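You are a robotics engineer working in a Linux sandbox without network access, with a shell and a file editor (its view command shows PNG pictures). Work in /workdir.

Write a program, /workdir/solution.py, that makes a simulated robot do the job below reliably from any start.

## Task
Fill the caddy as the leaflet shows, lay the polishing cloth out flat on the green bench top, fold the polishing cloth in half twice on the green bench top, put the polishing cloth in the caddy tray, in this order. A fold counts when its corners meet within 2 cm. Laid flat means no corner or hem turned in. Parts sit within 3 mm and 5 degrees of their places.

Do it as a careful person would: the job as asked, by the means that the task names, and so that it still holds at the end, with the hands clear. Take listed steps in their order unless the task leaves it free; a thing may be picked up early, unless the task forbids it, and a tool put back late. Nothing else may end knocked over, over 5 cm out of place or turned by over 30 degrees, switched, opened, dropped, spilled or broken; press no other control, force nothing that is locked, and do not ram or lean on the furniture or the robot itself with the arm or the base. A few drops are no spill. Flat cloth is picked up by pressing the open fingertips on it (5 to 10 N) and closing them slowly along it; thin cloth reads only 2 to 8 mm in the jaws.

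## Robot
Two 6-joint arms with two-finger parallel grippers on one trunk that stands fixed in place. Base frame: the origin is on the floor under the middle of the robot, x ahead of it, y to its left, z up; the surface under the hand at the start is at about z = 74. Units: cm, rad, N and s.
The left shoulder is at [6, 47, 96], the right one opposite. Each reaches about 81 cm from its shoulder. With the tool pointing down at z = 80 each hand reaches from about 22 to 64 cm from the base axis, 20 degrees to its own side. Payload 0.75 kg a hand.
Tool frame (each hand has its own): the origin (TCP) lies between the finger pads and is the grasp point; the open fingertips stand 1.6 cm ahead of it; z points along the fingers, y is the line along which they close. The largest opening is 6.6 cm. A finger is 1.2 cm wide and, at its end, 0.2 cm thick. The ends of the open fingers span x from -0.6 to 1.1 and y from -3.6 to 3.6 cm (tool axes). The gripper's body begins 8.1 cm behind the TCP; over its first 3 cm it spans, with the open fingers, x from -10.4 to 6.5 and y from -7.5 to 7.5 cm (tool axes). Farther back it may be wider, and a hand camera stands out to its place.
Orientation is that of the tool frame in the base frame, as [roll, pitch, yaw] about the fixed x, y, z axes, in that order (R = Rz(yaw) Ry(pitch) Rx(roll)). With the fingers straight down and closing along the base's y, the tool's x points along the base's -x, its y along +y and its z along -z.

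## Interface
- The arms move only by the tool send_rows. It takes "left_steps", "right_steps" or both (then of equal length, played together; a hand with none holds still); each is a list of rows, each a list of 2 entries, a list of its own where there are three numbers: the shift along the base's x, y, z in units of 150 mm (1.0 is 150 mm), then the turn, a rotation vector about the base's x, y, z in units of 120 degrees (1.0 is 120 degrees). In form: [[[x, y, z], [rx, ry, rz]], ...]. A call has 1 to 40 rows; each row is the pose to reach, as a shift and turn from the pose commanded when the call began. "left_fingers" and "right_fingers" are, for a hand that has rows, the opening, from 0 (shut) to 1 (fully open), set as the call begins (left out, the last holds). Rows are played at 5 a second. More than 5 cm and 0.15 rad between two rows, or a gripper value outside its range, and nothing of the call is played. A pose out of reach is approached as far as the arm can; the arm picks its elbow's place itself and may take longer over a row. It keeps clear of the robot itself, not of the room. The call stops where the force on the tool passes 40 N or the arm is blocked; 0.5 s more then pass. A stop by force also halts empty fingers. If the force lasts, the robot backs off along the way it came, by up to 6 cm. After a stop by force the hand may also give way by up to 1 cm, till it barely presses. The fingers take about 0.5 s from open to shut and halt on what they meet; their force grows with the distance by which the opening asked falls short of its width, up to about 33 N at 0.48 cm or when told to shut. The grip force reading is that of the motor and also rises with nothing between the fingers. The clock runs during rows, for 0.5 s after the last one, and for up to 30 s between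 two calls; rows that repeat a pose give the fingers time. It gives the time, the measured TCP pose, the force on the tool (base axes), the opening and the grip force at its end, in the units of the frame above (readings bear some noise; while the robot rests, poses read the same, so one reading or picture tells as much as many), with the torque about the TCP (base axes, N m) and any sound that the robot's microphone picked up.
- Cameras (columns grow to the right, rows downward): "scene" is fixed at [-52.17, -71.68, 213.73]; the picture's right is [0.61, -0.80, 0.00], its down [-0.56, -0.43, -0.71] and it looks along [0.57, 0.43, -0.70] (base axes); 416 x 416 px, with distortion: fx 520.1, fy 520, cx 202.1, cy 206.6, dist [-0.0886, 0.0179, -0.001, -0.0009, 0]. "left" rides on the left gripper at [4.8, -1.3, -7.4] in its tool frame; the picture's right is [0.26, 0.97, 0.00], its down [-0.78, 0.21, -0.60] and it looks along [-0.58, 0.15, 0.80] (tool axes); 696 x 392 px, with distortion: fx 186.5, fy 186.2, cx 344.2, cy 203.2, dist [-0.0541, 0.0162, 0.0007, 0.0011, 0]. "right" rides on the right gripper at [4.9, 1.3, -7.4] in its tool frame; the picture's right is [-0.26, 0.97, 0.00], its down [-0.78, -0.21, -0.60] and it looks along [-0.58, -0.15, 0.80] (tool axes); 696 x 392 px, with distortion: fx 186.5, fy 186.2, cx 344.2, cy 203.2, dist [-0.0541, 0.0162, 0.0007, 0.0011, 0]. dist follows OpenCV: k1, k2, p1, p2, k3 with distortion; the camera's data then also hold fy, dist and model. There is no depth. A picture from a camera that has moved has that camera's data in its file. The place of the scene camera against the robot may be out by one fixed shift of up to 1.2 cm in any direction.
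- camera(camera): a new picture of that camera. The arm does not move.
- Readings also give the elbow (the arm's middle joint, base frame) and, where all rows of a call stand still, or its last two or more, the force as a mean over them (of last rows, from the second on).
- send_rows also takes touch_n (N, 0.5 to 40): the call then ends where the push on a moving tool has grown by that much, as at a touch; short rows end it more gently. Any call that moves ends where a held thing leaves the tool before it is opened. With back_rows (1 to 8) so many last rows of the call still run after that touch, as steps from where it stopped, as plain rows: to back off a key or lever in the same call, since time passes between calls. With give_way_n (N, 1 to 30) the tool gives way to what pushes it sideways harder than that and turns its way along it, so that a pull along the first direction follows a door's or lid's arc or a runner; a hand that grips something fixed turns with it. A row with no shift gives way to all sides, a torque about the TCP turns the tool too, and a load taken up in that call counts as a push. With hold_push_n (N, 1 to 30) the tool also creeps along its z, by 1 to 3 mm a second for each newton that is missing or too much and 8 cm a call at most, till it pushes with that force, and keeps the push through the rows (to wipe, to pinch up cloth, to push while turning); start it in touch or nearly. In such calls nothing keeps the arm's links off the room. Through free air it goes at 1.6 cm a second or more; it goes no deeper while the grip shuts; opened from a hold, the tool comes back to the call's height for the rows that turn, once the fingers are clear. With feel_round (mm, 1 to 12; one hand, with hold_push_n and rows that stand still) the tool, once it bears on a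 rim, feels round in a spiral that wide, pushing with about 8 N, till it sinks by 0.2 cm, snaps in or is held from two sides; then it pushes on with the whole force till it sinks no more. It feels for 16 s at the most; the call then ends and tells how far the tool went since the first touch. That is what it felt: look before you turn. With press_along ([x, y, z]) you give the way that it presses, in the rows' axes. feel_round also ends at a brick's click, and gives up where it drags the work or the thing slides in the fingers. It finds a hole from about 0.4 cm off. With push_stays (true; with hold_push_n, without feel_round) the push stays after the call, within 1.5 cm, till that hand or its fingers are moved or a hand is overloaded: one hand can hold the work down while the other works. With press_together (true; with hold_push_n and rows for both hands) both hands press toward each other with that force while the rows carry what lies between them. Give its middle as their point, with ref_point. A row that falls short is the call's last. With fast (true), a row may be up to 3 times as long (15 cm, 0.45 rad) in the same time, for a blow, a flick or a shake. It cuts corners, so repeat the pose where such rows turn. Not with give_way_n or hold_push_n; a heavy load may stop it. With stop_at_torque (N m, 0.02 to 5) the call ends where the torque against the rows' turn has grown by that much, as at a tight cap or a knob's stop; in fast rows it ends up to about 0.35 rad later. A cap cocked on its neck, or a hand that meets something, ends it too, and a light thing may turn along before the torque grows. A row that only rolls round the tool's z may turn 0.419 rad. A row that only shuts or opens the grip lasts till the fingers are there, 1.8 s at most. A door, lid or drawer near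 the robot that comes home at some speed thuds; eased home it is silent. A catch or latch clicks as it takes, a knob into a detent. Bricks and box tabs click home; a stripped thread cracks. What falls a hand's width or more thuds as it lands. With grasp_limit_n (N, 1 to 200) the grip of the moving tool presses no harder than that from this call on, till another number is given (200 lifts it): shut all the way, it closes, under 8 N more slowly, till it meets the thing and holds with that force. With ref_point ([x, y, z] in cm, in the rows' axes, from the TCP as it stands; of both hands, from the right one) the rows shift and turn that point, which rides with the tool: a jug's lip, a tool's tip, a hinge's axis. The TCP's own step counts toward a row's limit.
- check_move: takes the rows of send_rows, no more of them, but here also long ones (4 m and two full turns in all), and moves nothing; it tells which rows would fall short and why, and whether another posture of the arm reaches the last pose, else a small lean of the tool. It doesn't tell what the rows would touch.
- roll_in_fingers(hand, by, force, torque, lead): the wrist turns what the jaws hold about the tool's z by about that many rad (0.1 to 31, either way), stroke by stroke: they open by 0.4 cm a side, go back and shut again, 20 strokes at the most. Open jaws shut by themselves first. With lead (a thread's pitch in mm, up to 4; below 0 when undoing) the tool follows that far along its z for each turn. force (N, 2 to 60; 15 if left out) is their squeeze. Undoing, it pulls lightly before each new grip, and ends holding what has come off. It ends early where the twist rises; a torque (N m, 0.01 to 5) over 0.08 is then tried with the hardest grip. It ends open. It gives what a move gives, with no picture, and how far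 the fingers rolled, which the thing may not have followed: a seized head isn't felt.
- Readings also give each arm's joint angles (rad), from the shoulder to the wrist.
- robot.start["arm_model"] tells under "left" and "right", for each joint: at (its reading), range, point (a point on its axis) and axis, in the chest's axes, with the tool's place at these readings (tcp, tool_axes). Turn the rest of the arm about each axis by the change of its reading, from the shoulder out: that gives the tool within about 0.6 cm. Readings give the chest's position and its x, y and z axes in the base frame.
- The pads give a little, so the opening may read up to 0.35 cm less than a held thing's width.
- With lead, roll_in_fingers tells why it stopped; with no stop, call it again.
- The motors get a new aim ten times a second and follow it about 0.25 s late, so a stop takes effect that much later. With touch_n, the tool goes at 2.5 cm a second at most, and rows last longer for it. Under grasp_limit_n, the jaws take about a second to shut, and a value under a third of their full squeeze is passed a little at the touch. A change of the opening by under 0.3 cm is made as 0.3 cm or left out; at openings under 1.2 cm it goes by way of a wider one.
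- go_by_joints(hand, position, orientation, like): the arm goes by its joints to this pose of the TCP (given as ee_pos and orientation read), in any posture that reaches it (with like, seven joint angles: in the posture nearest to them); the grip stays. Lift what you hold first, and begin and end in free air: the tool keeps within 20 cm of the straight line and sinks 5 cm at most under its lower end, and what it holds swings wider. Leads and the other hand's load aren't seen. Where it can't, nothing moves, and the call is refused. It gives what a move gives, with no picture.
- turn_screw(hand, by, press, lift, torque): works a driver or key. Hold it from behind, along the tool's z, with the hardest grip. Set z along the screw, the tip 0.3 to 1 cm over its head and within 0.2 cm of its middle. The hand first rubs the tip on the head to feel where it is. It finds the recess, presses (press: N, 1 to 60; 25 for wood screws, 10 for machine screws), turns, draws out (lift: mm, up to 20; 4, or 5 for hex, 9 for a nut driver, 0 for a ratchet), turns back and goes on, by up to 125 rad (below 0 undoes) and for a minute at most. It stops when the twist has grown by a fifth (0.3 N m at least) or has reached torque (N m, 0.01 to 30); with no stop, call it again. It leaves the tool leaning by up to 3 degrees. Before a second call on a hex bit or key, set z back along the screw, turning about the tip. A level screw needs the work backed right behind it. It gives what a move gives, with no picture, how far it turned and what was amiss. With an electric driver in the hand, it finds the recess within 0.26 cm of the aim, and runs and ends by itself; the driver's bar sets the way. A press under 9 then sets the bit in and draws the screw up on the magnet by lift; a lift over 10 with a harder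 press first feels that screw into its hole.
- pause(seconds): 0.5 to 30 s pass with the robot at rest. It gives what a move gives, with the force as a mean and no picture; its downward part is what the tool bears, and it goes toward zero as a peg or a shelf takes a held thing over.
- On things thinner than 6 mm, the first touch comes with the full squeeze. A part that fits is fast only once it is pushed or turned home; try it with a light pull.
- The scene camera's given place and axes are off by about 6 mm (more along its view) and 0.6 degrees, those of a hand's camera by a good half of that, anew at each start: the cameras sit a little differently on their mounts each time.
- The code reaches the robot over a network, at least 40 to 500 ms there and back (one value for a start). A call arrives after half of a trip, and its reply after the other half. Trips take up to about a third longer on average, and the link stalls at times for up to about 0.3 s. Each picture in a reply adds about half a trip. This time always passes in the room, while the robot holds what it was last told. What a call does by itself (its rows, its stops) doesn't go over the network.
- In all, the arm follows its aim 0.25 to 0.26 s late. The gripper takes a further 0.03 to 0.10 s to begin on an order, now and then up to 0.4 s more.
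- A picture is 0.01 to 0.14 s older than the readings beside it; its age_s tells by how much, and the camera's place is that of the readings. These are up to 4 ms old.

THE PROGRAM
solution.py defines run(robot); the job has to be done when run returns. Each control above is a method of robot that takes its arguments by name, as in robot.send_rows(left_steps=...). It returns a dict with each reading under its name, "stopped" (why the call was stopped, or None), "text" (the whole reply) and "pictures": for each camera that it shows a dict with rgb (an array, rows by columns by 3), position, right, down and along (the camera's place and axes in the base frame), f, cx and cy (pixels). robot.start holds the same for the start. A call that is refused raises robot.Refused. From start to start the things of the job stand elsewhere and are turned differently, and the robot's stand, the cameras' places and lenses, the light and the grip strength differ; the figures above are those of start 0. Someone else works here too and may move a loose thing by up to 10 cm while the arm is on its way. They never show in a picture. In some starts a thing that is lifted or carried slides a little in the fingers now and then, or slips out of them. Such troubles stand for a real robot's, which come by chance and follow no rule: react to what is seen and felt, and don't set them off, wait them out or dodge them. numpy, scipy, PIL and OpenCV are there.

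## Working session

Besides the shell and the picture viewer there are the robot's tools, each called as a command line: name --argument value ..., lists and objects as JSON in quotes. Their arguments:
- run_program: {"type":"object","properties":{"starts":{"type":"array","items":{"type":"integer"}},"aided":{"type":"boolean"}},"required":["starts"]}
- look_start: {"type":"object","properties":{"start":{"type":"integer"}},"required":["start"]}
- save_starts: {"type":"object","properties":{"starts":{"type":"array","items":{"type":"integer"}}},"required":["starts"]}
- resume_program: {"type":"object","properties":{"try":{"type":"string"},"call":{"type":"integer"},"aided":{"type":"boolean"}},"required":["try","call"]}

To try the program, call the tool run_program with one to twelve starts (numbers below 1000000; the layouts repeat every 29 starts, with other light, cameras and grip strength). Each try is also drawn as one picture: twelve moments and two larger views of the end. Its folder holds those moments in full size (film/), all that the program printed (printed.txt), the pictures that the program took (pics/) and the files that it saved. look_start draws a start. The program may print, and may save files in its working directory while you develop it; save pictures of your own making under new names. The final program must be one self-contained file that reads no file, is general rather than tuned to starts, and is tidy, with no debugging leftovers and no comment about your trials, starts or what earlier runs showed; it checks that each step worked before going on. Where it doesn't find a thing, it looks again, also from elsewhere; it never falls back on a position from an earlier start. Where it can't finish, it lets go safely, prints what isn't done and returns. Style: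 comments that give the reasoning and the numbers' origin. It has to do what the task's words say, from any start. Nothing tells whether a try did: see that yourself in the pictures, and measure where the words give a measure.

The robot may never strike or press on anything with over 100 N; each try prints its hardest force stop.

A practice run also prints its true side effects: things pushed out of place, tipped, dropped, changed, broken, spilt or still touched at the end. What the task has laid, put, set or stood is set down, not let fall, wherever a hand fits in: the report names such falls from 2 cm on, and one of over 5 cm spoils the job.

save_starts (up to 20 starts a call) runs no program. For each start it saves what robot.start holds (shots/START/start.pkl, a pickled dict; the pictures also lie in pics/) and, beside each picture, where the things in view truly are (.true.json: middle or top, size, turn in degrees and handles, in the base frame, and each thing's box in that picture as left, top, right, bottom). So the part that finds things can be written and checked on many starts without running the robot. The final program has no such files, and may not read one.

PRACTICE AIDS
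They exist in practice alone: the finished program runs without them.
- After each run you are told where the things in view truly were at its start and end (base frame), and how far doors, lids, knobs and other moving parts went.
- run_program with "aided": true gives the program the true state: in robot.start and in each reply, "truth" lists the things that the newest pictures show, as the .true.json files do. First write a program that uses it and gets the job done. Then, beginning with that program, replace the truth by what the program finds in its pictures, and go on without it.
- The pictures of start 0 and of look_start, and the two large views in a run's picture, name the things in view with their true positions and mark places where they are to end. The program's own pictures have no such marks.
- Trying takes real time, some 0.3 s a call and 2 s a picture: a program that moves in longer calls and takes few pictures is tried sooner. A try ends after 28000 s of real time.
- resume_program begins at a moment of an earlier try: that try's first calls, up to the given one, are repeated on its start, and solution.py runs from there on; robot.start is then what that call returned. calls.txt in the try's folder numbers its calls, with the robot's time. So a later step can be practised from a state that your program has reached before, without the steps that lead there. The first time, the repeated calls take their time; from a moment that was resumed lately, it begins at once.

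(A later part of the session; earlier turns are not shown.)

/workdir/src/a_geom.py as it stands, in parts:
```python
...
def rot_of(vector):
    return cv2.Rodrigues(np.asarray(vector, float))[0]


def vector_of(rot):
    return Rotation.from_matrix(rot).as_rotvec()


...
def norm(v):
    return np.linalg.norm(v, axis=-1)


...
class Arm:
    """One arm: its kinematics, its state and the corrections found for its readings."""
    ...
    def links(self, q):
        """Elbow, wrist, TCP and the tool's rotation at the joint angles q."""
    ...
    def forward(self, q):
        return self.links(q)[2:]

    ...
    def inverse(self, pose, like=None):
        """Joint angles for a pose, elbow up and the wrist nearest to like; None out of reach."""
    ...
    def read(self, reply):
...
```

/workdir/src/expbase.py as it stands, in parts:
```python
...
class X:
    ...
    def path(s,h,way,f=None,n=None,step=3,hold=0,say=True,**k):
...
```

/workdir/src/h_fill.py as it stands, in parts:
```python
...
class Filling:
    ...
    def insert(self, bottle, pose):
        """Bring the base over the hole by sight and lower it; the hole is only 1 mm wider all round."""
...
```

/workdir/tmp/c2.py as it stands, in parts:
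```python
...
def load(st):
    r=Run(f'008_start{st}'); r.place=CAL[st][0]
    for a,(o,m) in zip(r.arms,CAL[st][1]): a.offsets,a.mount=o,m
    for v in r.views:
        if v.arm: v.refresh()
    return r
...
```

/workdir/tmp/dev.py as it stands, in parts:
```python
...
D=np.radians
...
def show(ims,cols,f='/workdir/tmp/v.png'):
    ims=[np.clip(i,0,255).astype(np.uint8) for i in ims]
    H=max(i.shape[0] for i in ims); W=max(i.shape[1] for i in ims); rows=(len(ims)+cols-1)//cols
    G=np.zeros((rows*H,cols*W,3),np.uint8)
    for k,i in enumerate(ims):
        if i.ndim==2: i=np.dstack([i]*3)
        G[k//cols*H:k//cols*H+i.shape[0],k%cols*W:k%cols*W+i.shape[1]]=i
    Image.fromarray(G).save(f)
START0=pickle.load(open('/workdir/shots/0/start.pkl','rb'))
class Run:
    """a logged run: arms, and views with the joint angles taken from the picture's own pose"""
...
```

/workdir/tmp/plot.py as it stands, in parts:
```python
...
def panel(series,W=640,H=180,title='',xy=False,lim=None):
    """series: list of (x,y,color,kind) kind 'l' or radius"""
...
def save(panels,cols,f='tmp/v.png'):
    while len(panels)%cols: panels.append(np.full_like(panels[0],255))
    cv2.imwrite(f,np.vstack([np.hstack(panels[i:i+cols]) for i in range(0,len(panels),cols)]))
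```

```bash
cd /workdir; head -c 7000 runs/009_start64/log.txt; for s in 58 59 62 64; do grep -E "TROUBLE" runs/009_start$s/log.txt | sort | uniq -c; done
```

```text
acq 83.5 [44.14, 18.86, -0.0] ['string', 'gloss', 'lube', 'wax', 'oil']
PLAN ['string', 'hole', 0.16, 0.06, [6.0, 0.44, 0.0]] 83.5
 hover 31 0.47 [0.02, 0.06, -0.01] err [0.02, -0.05, 0.08] tilt 0/0.2
 shut 2.26 33.1 [0.06, -0.17, 0.14]
 held 39 0.35 [-0.03, 0.01, 0.11] [-0.03, 0.01, 0.01] err [0.26, 0.01, -0.11] tilt 3/4.2
  mouth [-0.03, 0.04, 0.1] base-mouth [-0.21, 0.36, 1.6] [0.06, -0.04]
 held 45 0.4 [-0.43, 0.04, 0.28] [0.04, -0.0, -0.02] err [0.58, -0.11, -0.17] tilt 2/3.1
  mouth [-0.05, 0.03, 0.07] base-mouth [0.54, -0.08, 0.07] [-0.05, 0.02]
 held 49 0.42 [0.21, -0.01, 0.05] [-0.05, -0.0, 0.02] err [0.64, -0.09, -0.32] tilt 1/1.0
  mouth [-0.07, 0.05, 0.09] base-mouth [-0.09, -0.09, -0.2] [0.02, -0.0]
  lower 0.9 [0.35, -0.29, -0.08] [1.9, -2.3, 1.8]
 held 54 0.4 [-0.05, -0.0, -0.07] [0.03, 0.0, -0.01] err [0.58, -0.1, -0.22] tilt 2/2.0
  mouth [-0.05, 0.05, 0.11] base-mouth [0.35, -0.3, -0.02] [-0.03, 0.01]
 held 56 0.35 [0.24, -0.02, -0.18] [0.03, -0.0, -0.01] err [0.1, -0.01, -0.23] tilt 0/2.4
  mouth [-0.05, 0.06, 0.03] base-mouth [-0.19, -0.3, 1.34] [-0.04, 0.01]
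 held 62 0.36 [-0.48, 0.02, 0.27] [-0.01, 0.01, 0.0] err [0.66, -0.14, -0.2] tilt 2/0.7
  mouth [-0.08, 0.03, 0.1] base-mouth [0.47, -0.05, -0.1] [0.01, 0.0]
 held 66 0.34 [-0.25, 0.0, -0.15] [0.07, -0.0, -0.03] err [0.55, -0.09, -0.0] tilt 3/2.6
  mouth [-0.06, 0.06, 0.1] base-mouth [0.09, -0.06, -0.1] [-0.04, 0.01]
  lower 0.9 [0.34, -0.12, -0.14] [1.5, -2.1, 6.5]
 held 71 0.32 [0.11, -0.0, 0.11] [-0.04, 0.0, 0.02] err [0.7, -0.06, -0.19] tilt 2/0.6
  mouth [-0.05, 0.06, 0.05] base-mouth [0.27, -0.1, -0.24] [-0.01, 0.0]
 held 73 0.35 [0.63, -0.03, -0.16] [-0.08, 0.0, 0.04] err [0.36, -0.02, -0.24] tilt 3/4.7
  mouth [-0.03, 0.05, 0.04] base-mouth [-0.48, 0.05, 0.93] [0.08, -0.02]
 held 79 0.32 [0.05, 0.01, -0.11] [-0.0, -0.0, 0.0] err [0.31, -0.03, -0.08] tilt 2/0.4
  mouth [-0.04, 0.03, 0.1] base-mouth [-0.04, 0.08, 0.42] [-0.0, -0.0]
 held 83 0.37 [-0.03, 0.0, 0.07] [0.0, -0.0, -0.0] err [0.47, -0.07, -0.19] tilt 3/0.5
  mouth [-0.03, 0.06, 0.11] base-mouth [0.02, -0.1, 0.3] [-0.01, -0.0]
  lower 0.9 [0.09, 0.07, -0.32] [-1.1, 1.5, 3.5]
 held 88 0.34 [-0.11, -0.0, 0.03] [0.01, -0.0, -0.01] err [0.46, -0.02, -0.18] tilt 3/1.7
  mouth [-0.05, 0.05, 0.09] base-mouth [0.22, 0.04, -0.27] [-0.03, 0.0]
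 held 90 0.36 [0.12, 0.0, -0.04] [-0.02, -0.0, 0.01] err [0.43, -0.07, -0.22] tilt 1/0.8
  mouth [-0.04, 0.06, 0.03] base-mouth [-0.0, 0.03, 1.05] [0.02, -0.0]
 held 96 0.36 [-0.0, 0.0, -0.08] [0.01, -0.0, -0.01] err [0.33, 0.01, -0.13] tilt 3/1.4
  mouth [-0.04, 0.06, 0.08] base-mouth [-0.05, 0.09, 0.59] [-0.02, -0.0]
 held 100 0.35 [0.01, 0.0, 0.04] [-0.0, -0.0, 0.0] err [0.37, 0.0, -0.15] tilt 3/1.3
  mouth [-0.06, 0.05, 0.09] base-mouth [0.01, -0.02, 0.46] [-0.02, -0.0]
  lower 0.9 [0.18, 0.01, -0.53] [0.2, -0.8, 2.0]
 held 102 0.39 [-0.24, 0.0, 0.18] [0.02, 0.0, -0.01] err [0.49, -0.11, -0.18] tilt 3/3.0
  mouth [-0.04, 0.07, 0.08] base-mouth [0.45, -0.08, -0.56] [-0.05, 0.01]
 held 104 0.32 [0.21, -0.0, -0.06] [-0.04, 0.0, 0.02] err [0.41, -0.04, -0.26] tilt 0/2.4
  mouth [-0.05, 0.06, 0.04] base-mouth [-0.22, -0.1, 1.01] [0.04, -0.01]
 held 107 0.4 [0.01, -0.01, -0.12] [0.02, 0.0, -0.01] err [0.36, -0.05, -0.07] tilt 3/1.6
  mouth [-0.05, 0.05, 0.08] base-mouth [-0.09, -0.01, 0.75] [-0.02, 0.01]
 held 111 0.4 [0.02, -0.0, -0.26] [0.04, -0.0, -0.02] err [0.04, 0.06, 0.09] tilt 3/4.1
  mouth [-0.07, 0.07, 0.08] base-mouth [-0.1, -0.07, 0.92] [-0.07, 0.02]
  lower 0.9 [0.23, -0.1, -0.61] [1.5, -0.8, 2.6]
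  lower 2.9 [0.25, -0.03, -2.53] [0.0, 0.4, 3.8]
PLAN ['gloss', 'hole', 0.1, 0.11, [7.8, 0.44, 0.0]] 221.1
 hover 120 0.52 [0.04, 0.02, -0.01] err [0.04, -0.0, 0.17] tilt 0/0.2
 shut 3.07 33.1 [0.02, -0.11, -0.0]
 held 129 0.49 [-0.02, 0.03, -0.09] [0.02, -0.01, -0.01] err [-0.03, 0.05, 0.21] tilt 1/1.9
  mouth [0.01, 0.04, 0.09] base-mouth [0.13, -0.01, 2.42] [-0.0, 0.03]
 held 135 0.42 [-0.01, 0.04, 0.05] [-0.01, -0.0, 0.0] err [0.02, 0.0, 0.11] tilt 1/0.4
  mouth [0.02, 0.07, 0.1] base-mouth [0.08, -0.06, 0.2] [-0.0, -0.01]
 held 139 0.47 [-0.3, 0.03, 0.14] [0.03, -0.0, -0.01] err [0.1, -0.05, 0.15] tilt 1/1.2
  mouth [0.0, 0.08, 0.1] base-mouth [-0.03, -0.28, -0.05] [-0.0, 0.02]
  lower 0.9 [-0.02, -0.31, -0.38] [-0.6, -2.2, 2.5]
 held 144 0.48 [-0.07, 0.01, 0.07] [0.0, 0.0, -0.0] err [0.11, -0.17, 0.09] tilt 2/1.2
  mouth [0.01, 0.05, 0.11] base-mouth [-0.02, -0.36, -0.42] [-0.0, 0.02]
 held 146 0.49 [0.32, -0.1, -0.2] [-0.02, 0.0, 0.01] err [-0.1, 0.23, 0.17] tilt 3/1.6
  mouth [-0.05, 0.29, 0.07] base-mouth [0.51, 0.66, 0.91] [0.0, -0.03]
 held 152 0.4 [0.01, 0.07, 0.02] [-0.0, -0.0, 0.0] err [-0.05, 0.2, 0.13] tilt 1/0.6
  mouth [0.01, 0.32, 0.12] base-mouth [-0.07, 0.0, 0.22] [-0.01, -0.01]
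 held 156 0.4 [-0.01, -0.01, -0.01] [0.01, -0.0, -0.0] err [-0.08, 0.22, 0.19] tilt 1/0.4
  mouth [-0.03, 0.32, 0.12] base-mouth [-0.04, -0.0, 0.17] [-0.01, -0.0]
  lower 0.9 [0.13, -0.16, -0.54] [-2.4, 1.1, 1.9]
 held 158 0.31 [0.1, -0.01, -0.05] [-0.01, 0.0, 0.0] err [-0.06, 0.39, 0.18] tilt 1/0.7
  mouth [-0.01, 0.31, 0.1] base-mouth [0.1, -0.04, -0.51] [-0.02, -0.0]
 held 160 0.48 [-0.09, -0.03, 0.05] [0.01, -0.0, -0.0] err [-0.09, 0.26, 0.12] tilt 1/1.3
  mouth [-0.01, 0.28, 0.1] base-mouth [0.59, -0.24, 1.23] [-0.02, 0.02]
 held 166 0.42 [0.01, 0.04, 0.01] [-0.01, 0.0, 0.0] err [-0.08, 0.25, 0.18] tilt 1/0.4
  mouth [-0.01, 0.29, 0.09] base-mouth [-0.01, 0.06, 0.29] [0.0, -0.01]
 held 168 0.42 [0.0, -0.0, -0.0] [0.0, -0.0, -0.0] err [-0.09, 0.22, 0.15] tilt 1/0.3
  mouth [-0.02, 0.29, 0.09] base-mouth [-0.01, 0.02, 0.26] [0.0, -0.0]
  lower 0.9 [0.55, -0.3, 0.03] [5.1, -0.7, 9.5]
 held 170 0.46 [-0.0, 0.0, -0.02] [0.0, -0.0, -0.0] err [-0.03, 0.3, 0.14] tilt 1/1.1
  mouth [-0.01, 0.28, 0.08] base-mouth [0.54, -0.28, 0.05] [-0.02, 0.01]
 held 172 0.47 [-0.28, 0.02, 0.13] [0.02, 0.0, -0.01] err [0.06, 0.13, 0.17] tilt 1/1.5
  mouth [-0.04, 0.28, 0.07] base-mouth [0.43, -0.32, 1.0] [-0.01, 0.03]
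 held 175 0.43 [0.29, -0.02, -0.14] [-0.02, -0.0, 0.01] err [0.05, 0.26, 0.17] tilt 3/1.6
  mouth [-0.0, 0.32, 0.12] base-mouth [-0.08, 0.27, 0.85] [0.0, -0.03]
 held 179 0.42 [0.01, 0.01, -0.0] [-0.0, -0.0, 0.0] err [0.01, 0.31, 0.17] tilt 2/1.3
  mouth [-0.02, 0.28, 0.09] base-mouth [0.13, -0.08, 0.57] [-0.01, -0.02]
  lower 0.9 [-0.06, -0.01, -0.36] [0.7, -0.9, 2.2]
 held 184 0.46 [-0.32, -0.04, 0.17] [0.03, 0.0, -0.01] err [0.03, 0.07, 0.2] tilt 2/0.4
  mouth [-0.02, 0.31, 0.11] base-mouth [-0.07, -0.41, -0.41] [-0.0, 0.01]
 held 186 0.48 [0.31, -0.02, -0.16] [-0.03, 0.0, 0.01] err [-0.17, 0.21, 0.17] tilt 3/1.8
  mouth [-0.05, 0.29, 0.08] base-mouth [0.16, 0.27, 1.09] [-0.0, -0.03]
 held 192 0.37 [-0.01, 0.04, -0.0] [0.0, -0.0, -0.0] err [-0.04, 0.24, 0.15] tilt 1/0.4
  mouth [-0.01, 0.28, 0.1] base-mouth [-0.05, 0.1, 0.36] [-0.0, 0.01]
 held 196 0.46 [-0.01, -0.0, 0.02] [0.0, 0.0, -0.0] err [-0.12, 0.28, 0.2] tilt 1/0.9
  mouth [-0.03, 0.3, 0.09] base-mouth [0.24, -0.11, 0.31] [-0.01, 0.01]
  lower       2 TROUBLE something was moved
      8 TROUBLE the caddy was moved
      1 TROUBLE something was moved
      9 TROUBLE the caddy was moved
      2 TROUBLE the bottle didn't go into its hole
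      8 TROUBLE the caddy was moved
      1 TROUBLE the bottle didn't go into its hole
      9 TROUBLE the caddy was moved
```

```bash
cd /workdir && ls runs/009_start64/pics/*.png | sed -n '17,30p' | xargs -n1 basename | tr '\n' ' '; grep -n -B3 "TROUBLE" runs/009_start64/log.txt | sed -n '1,14p' | cut -c1-150;  python3 - <<'E'
import sys; sys.path.insert(0,'tmp')
from dev import *
r=Run('009_start64',from_pic=False)
V={v.n:v for v in r.views}
print(sorted(V)[:200])
wx=[n for n in V if n>330][:1]
show([V[n].rgb for n in (31,39,83,135,168,sorted(V)[-40])],2)
E
```

```text
042_left.png 052_left.png 059_left.png 063_left.png 069_left.png 072_left.png 079_left.png 083_left.png 089_left.png 091_left.png 098_left.png 103_left.png 108_left.png 111_left.png 94-  lower 0.9 [0.21, -0.19, -0.05] [0.0, 1.5, 8.1]
95- held 201 0.47 [-0.29, -0.03, 0.16] [0.02, 0.0, -0.01] err [0.04, 0.08, 0.11] tilt 1/2.0
96-  mouth [0.02, 0.3, 0.09] base-mouth [0.15, -0.52, -0.08] [-0.01, 0.03]
97:TROUBLE the bottle didn't go into its hole
--
123- hover 283 0.59 [0.02, 0.02, -0.06] err [0.17, -0.03, 0.06] tilt 0/0.3
124- shut 3.53 32.8 [-0.03, 0.01, -0.09]
125- held 291 0.57 [-0.02, 0.05, -0.02] [0.0, -0.0, -0.0] err [0.15, -0.1, 0.1] tilt 0/0.1
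126:TROUBLE the caddy was moved
--
134- hover 323 0.58 [-0.0, 0.07, -0.05] err [0.07, 0.12, -0.0] tilt 0/0.3
135- shut 3.53 33.2 [0.07, 0.13, 0.07]
136- held 331 0.53 [-0.01, 0.02, -0.01] [0.0, 0.0, -0.0] err [0.13, -0.07, 0.11] tilt 3/3.0
137:TROUBLE the caddy was moved
[3, 5, 7, 9, 11, 13, 15, 17, 19, 21, 24, 26, 28, 31, 39, 45, 49, 54, 56, 62, 66, 71, 73, 79, 83, 88, 90, 96, 100, 102, 104, 107, 111, 120, 129, 135, 139, 144, 146, 152, 156, 158, 160, 166, 168, 170, 172, 175, 179, 184, 186, 192, 196, 201, 204, 206, 213, 214, 216, 218, 220, 222, 224, 226, 228, 230, 232, 234, 243, 249, 255, 264, 270, 274, 283, 291, 293, 295, 302, 303, 305, 307, 309, 311, 313, 315, 317, 319, 321, 323, 331, 333, 335, 343, 344, 346, 348, 350, 352, 354, 356, 358, 360, 362, 364, 373, 379, 381, 383, 391, 392, 394, 396, 398, 400, 402, 404, 406, 408, 410, 412, 419, 421, 423, 429, 430, 432, 434, 436, 438, 440, 442, 444, 446, 448, 450, 459, 465, 467, 469, 475, 476, 478, 480, 482, 484, 486, 488, 490, 492, 494, 496, 503, 505, 507, 515, 516, 518, 520, 522, 524, 526, 528, 530, 532, 534, 536, 543, 545, 547, 555, 556, 558, 560, 562, 564, 566, 568, 570, 572, 574, 576, 584, 590, 592, 594, 600, 601, 603, 605, 607, 609, 611, 613, 615, 617, 619, 621, 630, 632]
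```

View /workdir/tmp/v.png

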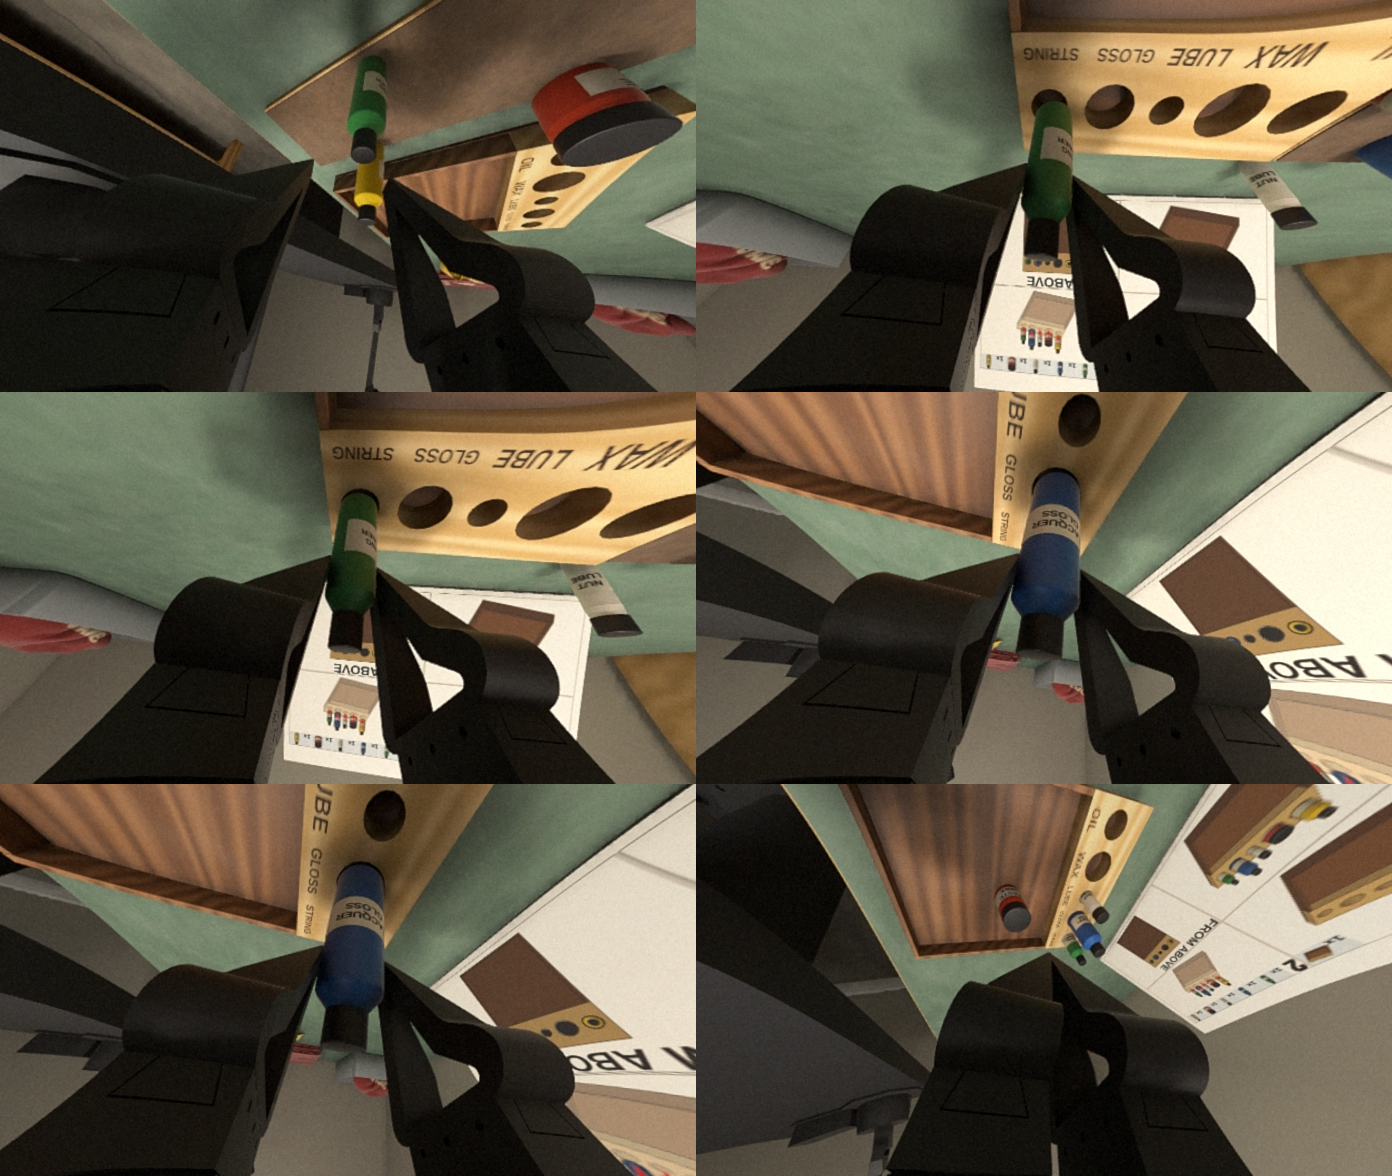

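```bash
cd /workdir && cat > tmp/j1.py <<'E'
import sys; sys.path.insert(0,'tmp')
from dev import *
d=sys.argv[1]; a0,a1=int(sys.argv[2]),int(sys.argv[3]); side=sys.argv[4] if len(sys.argv)>4 else 'left'
L=pickle.load(open(f'runs/{d}/log.pkl','rb')); A=Arm(side,START0); prev=None
for e in L:
    if e['call']=='camera' or side+'_ee_pos' not in e: continue
    A.read(e); q=A.q.copy(); p=A.forward(q)
    if a0<=e['n']<=a1 and side+'_steps' in e['args']:
        st=e['args'][side+'_steps']; s=st[-1]; dp=np.array(s[0])*15; R=rot_of(np.array(s[1])*D(120))
        qc=A.inverse((pp[0]+dp,R@pp[1]),prev)
        print(e['n'],len(st),'cmd',dp,np.degrees(qc-prev) if qc is not None else None,'got',p[0]-pp[0],np.degrees(q-prev),'F',A.force.round(1),e['stopped'] or '')
    prev,pp=q,p
E
python3 tmp/j1.py 009_start64 89 113; python3 tmp/j1.py 009_start64 160 169
```

```text
89 5 cmd [ 0.5  -0.47  3.86] [-0.25 -2.41 -3.2   2.84  4.1  -2.84] got [ 0.06 -0.04  1.29] [-0.21 -0.46 -2.27  2.34  3.54 -2.52] F [ 0.4 -1.2 -5.8] 
91 1 cmd [-0.34  0.13 -0.43] [ 0.3  -0.47  1.99 -1.44 -1.65  1.39] got [0.02 0.08 0.09] [-0.01 -0.54  1.12 -0.75 -1.28  1.06] F [10.2 -8.8 -3.6] 
92 4 cmd [-0.36  0.11 -2.34] [ 0.26  2.17  0.32 -0.82 -0.79  0.91] got [-0.33 -0.26 -0.44] [ 0.61  0.17  0.72 -1.35 -0.77  1.08] F [ 2.1 -2.2  1.7] 
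93 2 cmd [0.21 0.21 0.03] [-0.25  0.   -0.   -0.19 -0.11 -0.02] got [ 0.15  0.18 -0.05] [-0.25  0.    0.12  0.03 -0.24 -0.21] F [-0.5 -0.6  2.6] 
94 2 cmd [ 0.   -0.04  0.01] [ 0.02  0.   -0.    0.01 -0.09  0.01] got [-0.01  0.01 -0.04] [-0.01  0.03  0.01  0.05  0.   -0.04] F [-0.5  1.   1.5] 
95 2 cmd [ 0.02 -0.05  0.02] [ 0.01  0.   -0.   -0.   -0.14  0.01] got [ 0.02  0.02 -0.04] [-0.01  0.06 -0.03 -0.08  0.02  0.06] F [-1.6  1.9  1.1] 
97 2 cmd [ 0.03 -0.08  0.03] [ 0.02  0.   -0.   -0.01 -0.22  0.01] got [ 0.03 -0.12 -0.04] [ 0.03  0.04  0.11 -0.06 -0.52  0.26] F [-0.7  0.5  1.1] 
98 2 cmd [-0.03  0.09 -0.03] [-0.02 -0.    0.   -0.01  0.26 -0.01] got [ 0.    0.01 -0.03] [-0.01  0.01  0.04 -0.02 -0.05  0.02] F [ 1.  -0.3  0.7] 
99 2 cmd [-0.01  0.04 -0.01] [-0.02 -0.    0.   -0.01  0.11 -0.01] got [-0.02  0.02 -0.02] [-0.03 -0.    0.01  0.16  0.05 -0.2 ] F [ 2.3 -1.2  0.3] 
101 5 cmd [-0.   -0.04 -1.34] [-0.    1.2   0.57 -0.67 -1.81  0.89] got [ 0.12  0.02 -0.99] [-0.02  0.95  0.38 -1.   -1.44  1.1 ] F [ 0.2 -0.8  2. ] 
103 5 cmd [ 0.43 -0.35  3.94] [-0.46 -2.14 -4.36  4.39  6.03 -4.22] got [-0.12 -0.12  1.58] [-0.18 -0.08 -4.15  4.03  6.44 -3.75] F [ 1.3  0.1 -5.1] 
105 2 cmd [-0.3   0.29 -0.4 ] [ 0.34 -1.38  4.17 -3.1  -4.14  2.91] got [0.07 0.33 0.04] [-0.04 -1.46  3.48 -2.47 -3.92  2.32] F [ 9.8 -8.5 -3.5] 
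106 4 cmd [-0.37  0.02 -2.25] [ 0.28  2.14  0.21 -0.63 -0.75  0.86] got [-0.19 -0.18 -0.36] [ 0.29 -0.01  0.95 -0.75 -1.34  0.78] F [ 1.8 -2.3  2. ] 
108 2 cmd [0.14 0.1  0.03] [-0.15  0.   -0.   -0.08 -0.16 -0.  ] got [ 0.01  0.04 -0.05] [-0.02  0.03  0.05 -0.09 -0.04 -0.03] F [-1.2 -0.2  2.1] 
109 2 cmd [ 0.06 -0.03  0.03] [-0.02  0.   -0.   -0.06 -0.21  0.  ] got [ 0.02  0.03 -0.03] [-0.04  0.02  0.03  0.   -0.06 -0.02] F [-0.9  0.8  1.3] 
110 2 cmd [ 0.04 -0.06  0.03] [ 0.    0.   -0.   -0.03 -0.22  0.01] got [ 0.05 -0.12  0.03] [ 0.01  0.    0.04  0.01 -0.44  0.11] F [-1.3  1.2  2.2] 
112 2 cmd [0.08 0.07 0.02] [-0.08  0.   -0.   -0.11 -0.07 -0.01] got [ 0.05  0.07 -0.03] [-0.05  0.02  0.04 -0.19 -0.04  0.22] F [-1.1  0.5  1.3] 
113 2 cmd [ 0.03 -0.    0.01] [-0.02  0.   -0.   -0.03 -0.08 -0.  ] got [-0.01  0.   -0.03] [-0.06  0.01  0.01  0.31 -0.05 -0.33] F [-5.4  4.   1. ] 
161 1 cmd [-0.99  0.32 -2.3 ] [ 0.43  1.86  0.41 -1.13  1.11  0.99] got [-0.49  0.19 -0.34] [ 0.25 -0.07  0.51 -0.81  0.73  1.13] F [ 1.4 -1.8  0.6] 
162 4 cmd [ 0.02 -0.19 -0.45] [ 0.04  0.44  0.15  0.53 -0.7  -0.6 ] got [-0.28 -0.03 -0.47] [ 0.06  0.18  0.6   0.37 -0.22 -0.79] F [ 3.1 -2.1  1.1] 
163 2 cmd [0.37 0.11 0.03] [-0.23  0.01 -0.    0.02 -0.75 -0.08] got [ 0.2  -0.07  0.02] [ 0.02 -0.02  0.05 -0.03 -0.68  0.22] F [1.6 0.4 0.5] 
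164 2 cmd [ 0.12  0.13 -0.04] [-0.05  0.    0.   -0.4  -0.17 -0.03] got [ 0.05  0.09 -0.07] [-0.1   0.04  0.06  0.03 -0.08 -0.09] F [-8.   4.7  0.7] 
165 2 cmd [ 0.01 -0.14  0.05] [ 0.02  0.    0.    0.41 -0.17 -0.01] got [ 0.01  0.01 -0.07] [-0.02  0.08 -0.01  0.02 -0.04 -0.1 ] F [-9.   4.6  0.2] 
167 2 cmd [-0.09 -0.19  0.01] [ 0.19  0.   -0.    0.06 -0.08 -0.  ] got [-0.   -0.05 -0.03] [ 0.05  0.08 -0.09 -0.01 -0.01  0.05] F [-8.7  5.4  0.9] 
169 5 cmd [-0.03  0.01 -1.16] [-0.    0.81  0.78  0.31 -1.46 -0.69] got [ 0.42 -0.2  -0.23] [-0.11  0.31  0.13  0.68 -1.61 -0.52] F [ 5.1 -0.7  9.5] 
```

```bash
cd /workdir && python3 - <<'E'
import sys; sys.path.insert(0,'tmp')
from dev import *
r=Run('009_start64',from_pic=False)
V={v.n:v for v in r.views}
show([cv2.resize(np.sqrt(V[n].rgb[55:165,310:410]/255)*255,None,fx=3,fy=3,interpolation=cv2.INTER_CUBIC) for n in (129,135,139,144,146,152,156,158,168,170,39,45,49,83,111)],5)
E
```

```text
(no output)
```

View /workdir/tmp/v.png

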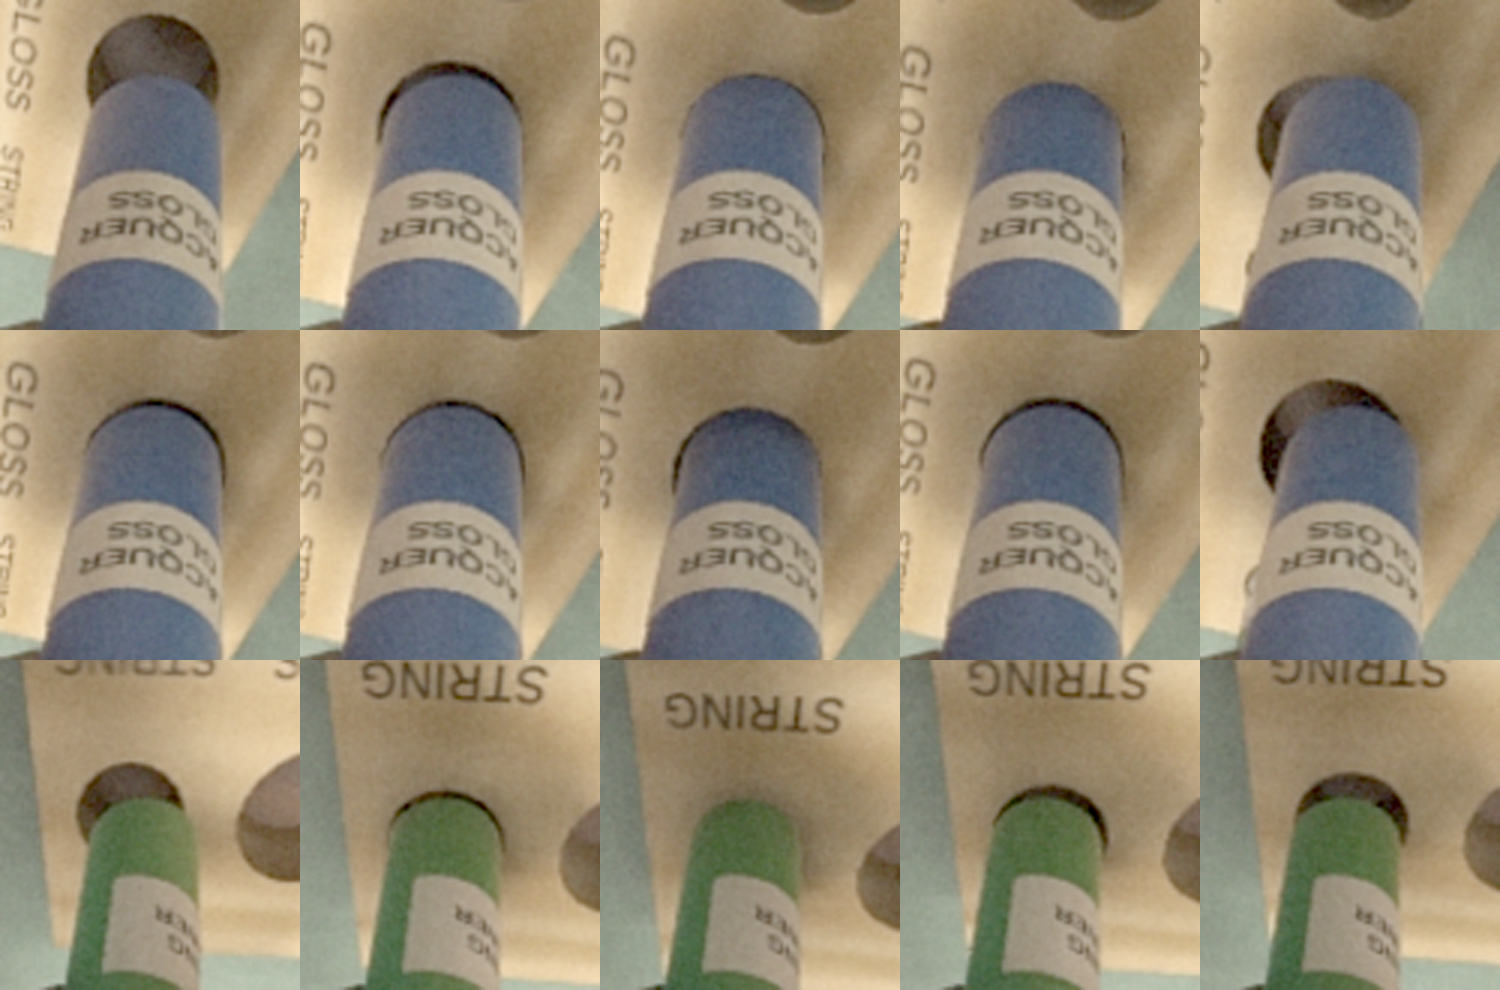

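```bash
cd /workdir && cat > tmp/j2.py <<'E'
import sys; sys.path.insert(0,'tmp')
from dev import *
import matplotlib
E
python3 -c "import matplotlib" 2>&1; cat tmp/plot.py; cat > tmp/j2.py <<'E'
import sys; sys.path.insert(0,'tmp')
from dev import *
def jac(A,q):
    p,R=A.forward(q); J=[]
    for e in np.eye(6):
        p2,R2=A.forward(q+1e-5*e); J.append(np.r_[(p2-p)/100,vector_of(R2@R.T)]/1e-5)
    return np.array(J)
def rows(d,side='left'):
    L=pickle.load(open(f'runs/{d}/log.pkl','rb')); A=Arm(side,START0); cmd=None; out=[]; prev=None
    for e in L:
        if e['call']=='camera' or side+'_ee_pos' not in e: continue
        A.read(e); q=A.q.copy()
        if cmd is None: cmd=A.forward(q)
        if side+'_steps' in e['args']:
            st=e['args'][side+'_steps']; s=st[-1]; cmd=(cmd[0]+np.array(s[0])*15,rot_of(np.array(s[1])*D(120))@cmd[1])
            qc=A.inverse(cmd,q)
            if qc is None or e['stopped']: continue
            tau=jac(A,q)@np.r_[A.force,e[side+'_wrist_torque']]
            el,wr,p,R=A.links(q)
            out.append(np.r_[e['n'],len(st),np.degrees(qc-q),np.degrees(q-prev),tau,q,norm((wr-A.shoulder)[:2]),norm((p-A.shoulder)[:2]),A.width])
        prev=q
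    return np.array(out)
if __name__=='__main__':
  for d in sys.argv[1:]:
    X=rows(d); print(d,len(X))
    for j in range(6):
        lead,dq,tau=X[:,2+j],X[:,8+j],X[:,14+j]
        k=np.polyfit(tau,lead,1); res=lead-np.polyval(k,tau)
        up,dn=dq>1,dq<-1
        print(j,'lead=k*tau',k,'res',res.std().round(2),'| tau up',np.percentile(tau[up],[10,50,90]),'dn',np.percentile(tau[dn],[10,50,90]),'| lead up',np.percentile(lead[up],[10,50,90]),'dn',np.percentile(lead[dn],[10,50,90]))
E
python3 tmp/j2.py 009_start64 009_start59
```

```text
Traceback (most recent call last):
  File "<string>", line 1, in <module>
    import matplotlib
ModuleNotFoundError: No module named 'matplotlib'
import numpy as np, cv2
def panel(series,W=640,H=180,title='',xy=False,lim=None):
    """series: list of (x,y,color,kind) kind 'l' or radius"""
    im=np.full((H,W,3),255,np.uint8)
    xs=np.concatenate([np.asarray(s[0],float) for s in series]); ys=np.concatenate([np.asarray(s[1],float) for s in series])
    x0,x1,y0,y1=lim or (xs.min(),xs.max(),ys.min(),ys.max()); x1+=1e-9;y1+=1e-9
    f=lambda x,y:(int(45+(x-x0)/(x1-x0)*(W-55)),int(H-18-(y-y0)/(y1-y0)*(H-30)))
    for t in np.linspace(y0,y1,5): cv2.line(im,f(x0,t),f(x1,t),(225,225,225)); cv2.putText(im,f'{t:.2f}',(0,f(x0,t)[1]+4),0,.38,(0,0,0))
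    for t in np.linspace(x0,x1,5): cv2.putText(im,f'{t:.1f}',(f(t,y0)[0]-14,H-3),0,.38,(0,0,0))
    if y0<0<y1: cv2.line(im,f(x0,0),f(x1,0),(150,150,150))
    for x,y,c,k in series:
        P=[f(a,b) for a,b in zip(x,y)]
        if k=='l': cv2.polylines(im,[np.array(P)],False,c,1,cv2.LINE_AA)
        else:
            for p in P: cv2.circle(im,p,k,c,-1)
    cv2.putText(im,title,(50,11),0,.45,(0,0,0)); return im
def save(panels,cols,f='tmp/v.png'):
    while len(panels)%cols: panels.append(np.full_like(panels[0],255))
    cv2.imwrite(f,np.vstack([np.hstack(panels[i:i+cols]) for i in range(0,len(panels),cols)]))
009_start64 444
0 lead=k*tau [-0.09  0.1 ] res 0.41 | tau up [-0.55 -0.08  0.79] dn [-0.54  0.14  0.74] | lead up [-0.49 -0.17  0.88] dn [-0.58  0.16  0.47]
1 lead=k*tau [-0.39 -0.22] res 0.6 | tau up [-1.56  0.13  0.63] dn [-0.07  0.86  2.66] | lead up [-0.35  0.33  0.78] dn [-1.86 -1.03 -0.59]
2 lead=k*tau [-0.14 -0.41] res 0.69 | tau up [-2.56 -1.59  0.15] dn [-0.22  1.54  2.38] | lead up [-0.9  -0.1   1.08] dn [-1.34 -0.6   0.41]
3 lead=k*tau [0.86 0.02] res 1.06 | tau up [-0.27  0.    0.25] dn [-0.23 -0.05  0.26] | lead up [-1.23 -0.5   1.27] dn [-1.2   0.8   1.52]
4 lead=k*tau [-0.07 -0.44] res 0.82 | tau up [-0.42 -0.03  1.4 ] dn [-1.77 -0.26  1.25] | lead up [-1.44 -0.7   0.57] dn [-1.29 -0.46  0.35]
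5 lead=k*tau [-2.83 -0.07] res 0.92 | tau up [-0.02  0.03  0.06] dn [-0.06 -0.02  0.04] | lead up [-1.49 -0.44  0.89] dn [-1.15  0.05  1.17]
009_start59 342
0 lead=k*tau [0.02 0.18] res 0.4 | tau up [-0.45 -0.01  0.56] dn [-0.51  0.03  0.89] | lead up [-0.42  0.17  0.66] dn [-0.51  0.28  0.62]
1 lead=k*tau [-0.43 -0.18] res 0.63 | tau up [-1.76  0.03  0.66] dn [-0.63  0.53  2.56] | lead up [-0.37  0.14  0.63] dn [-2.02 -1.05  0.19]
2 lead=k*tau [-0.21 -0.14] res 0.62 | tau up [-2.43 -1.69 -0.69] dn [0.48 1.52 2.52] | lead up [-0.21  0.41  1.15] dn [-0.91 -0.27  0.34]
3 lead=k*tau [ 0.59 -0.33] res 0.73 | tau up [-0.29  0.06  0.23] dn [-0.29 -0.02  0.32] | lead up [-1.94 -0.54  0.13] dn [-0.97 -0.21  1.14]
4 lead=k*tau [ 0.12 -0.82] res 0.88 | tau up [-0.46  0.2   1.4 ] dn [-1.54 -0.01  1.47] | lead up [-1.54 -1.09  0.31] dn [-1.8  -1.04  0.32]
5 lead=k*tau [-2.04  0.32] res 0.7 | tau up [-0.04  0.    0.04] dn [-0.05 -0.01  0.04] | lead up [-1.03  0.17  1.  ] dn [-0.4   0.23  1.09]
```

```bash
cd /workdir && cat > tmp/j3.py <<'E'
import sys; sys.path.insert(0,'tmp')
from j2 import *
import plot
X=rows(sys.argv[1]); X=X[X[:,0]<int(sys.argv[2])]; P=[]
for j in range(6):
    up,dn=X[:,8+j]>.3,X[:,8+j]<-.3
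    P.append(plot.panel([(X[:,0],X[:,2+j],(150,150,150),'l'),(X[up,0],X[up,2+j],(0,0,255),2),(X[dn,0],X[dn,2+j],(255,0,0),2)],W=760,H=170,title=f'lead q{j} (red: moved up)'))
    P.append(plot.panel([(X[:,0],X[:,14+j],(150,150,150),'l'),(X[up,0],X[up,14+j],(0,0,255),2),(X[dn,0],X[dn,14+j],(255,0,0),2)],W=760,H=170,title=f'tau q{j}'))
plot.save(P,2)
E
python3 tmp/j3.py 009_start64 205
```

```text
(no output)
```

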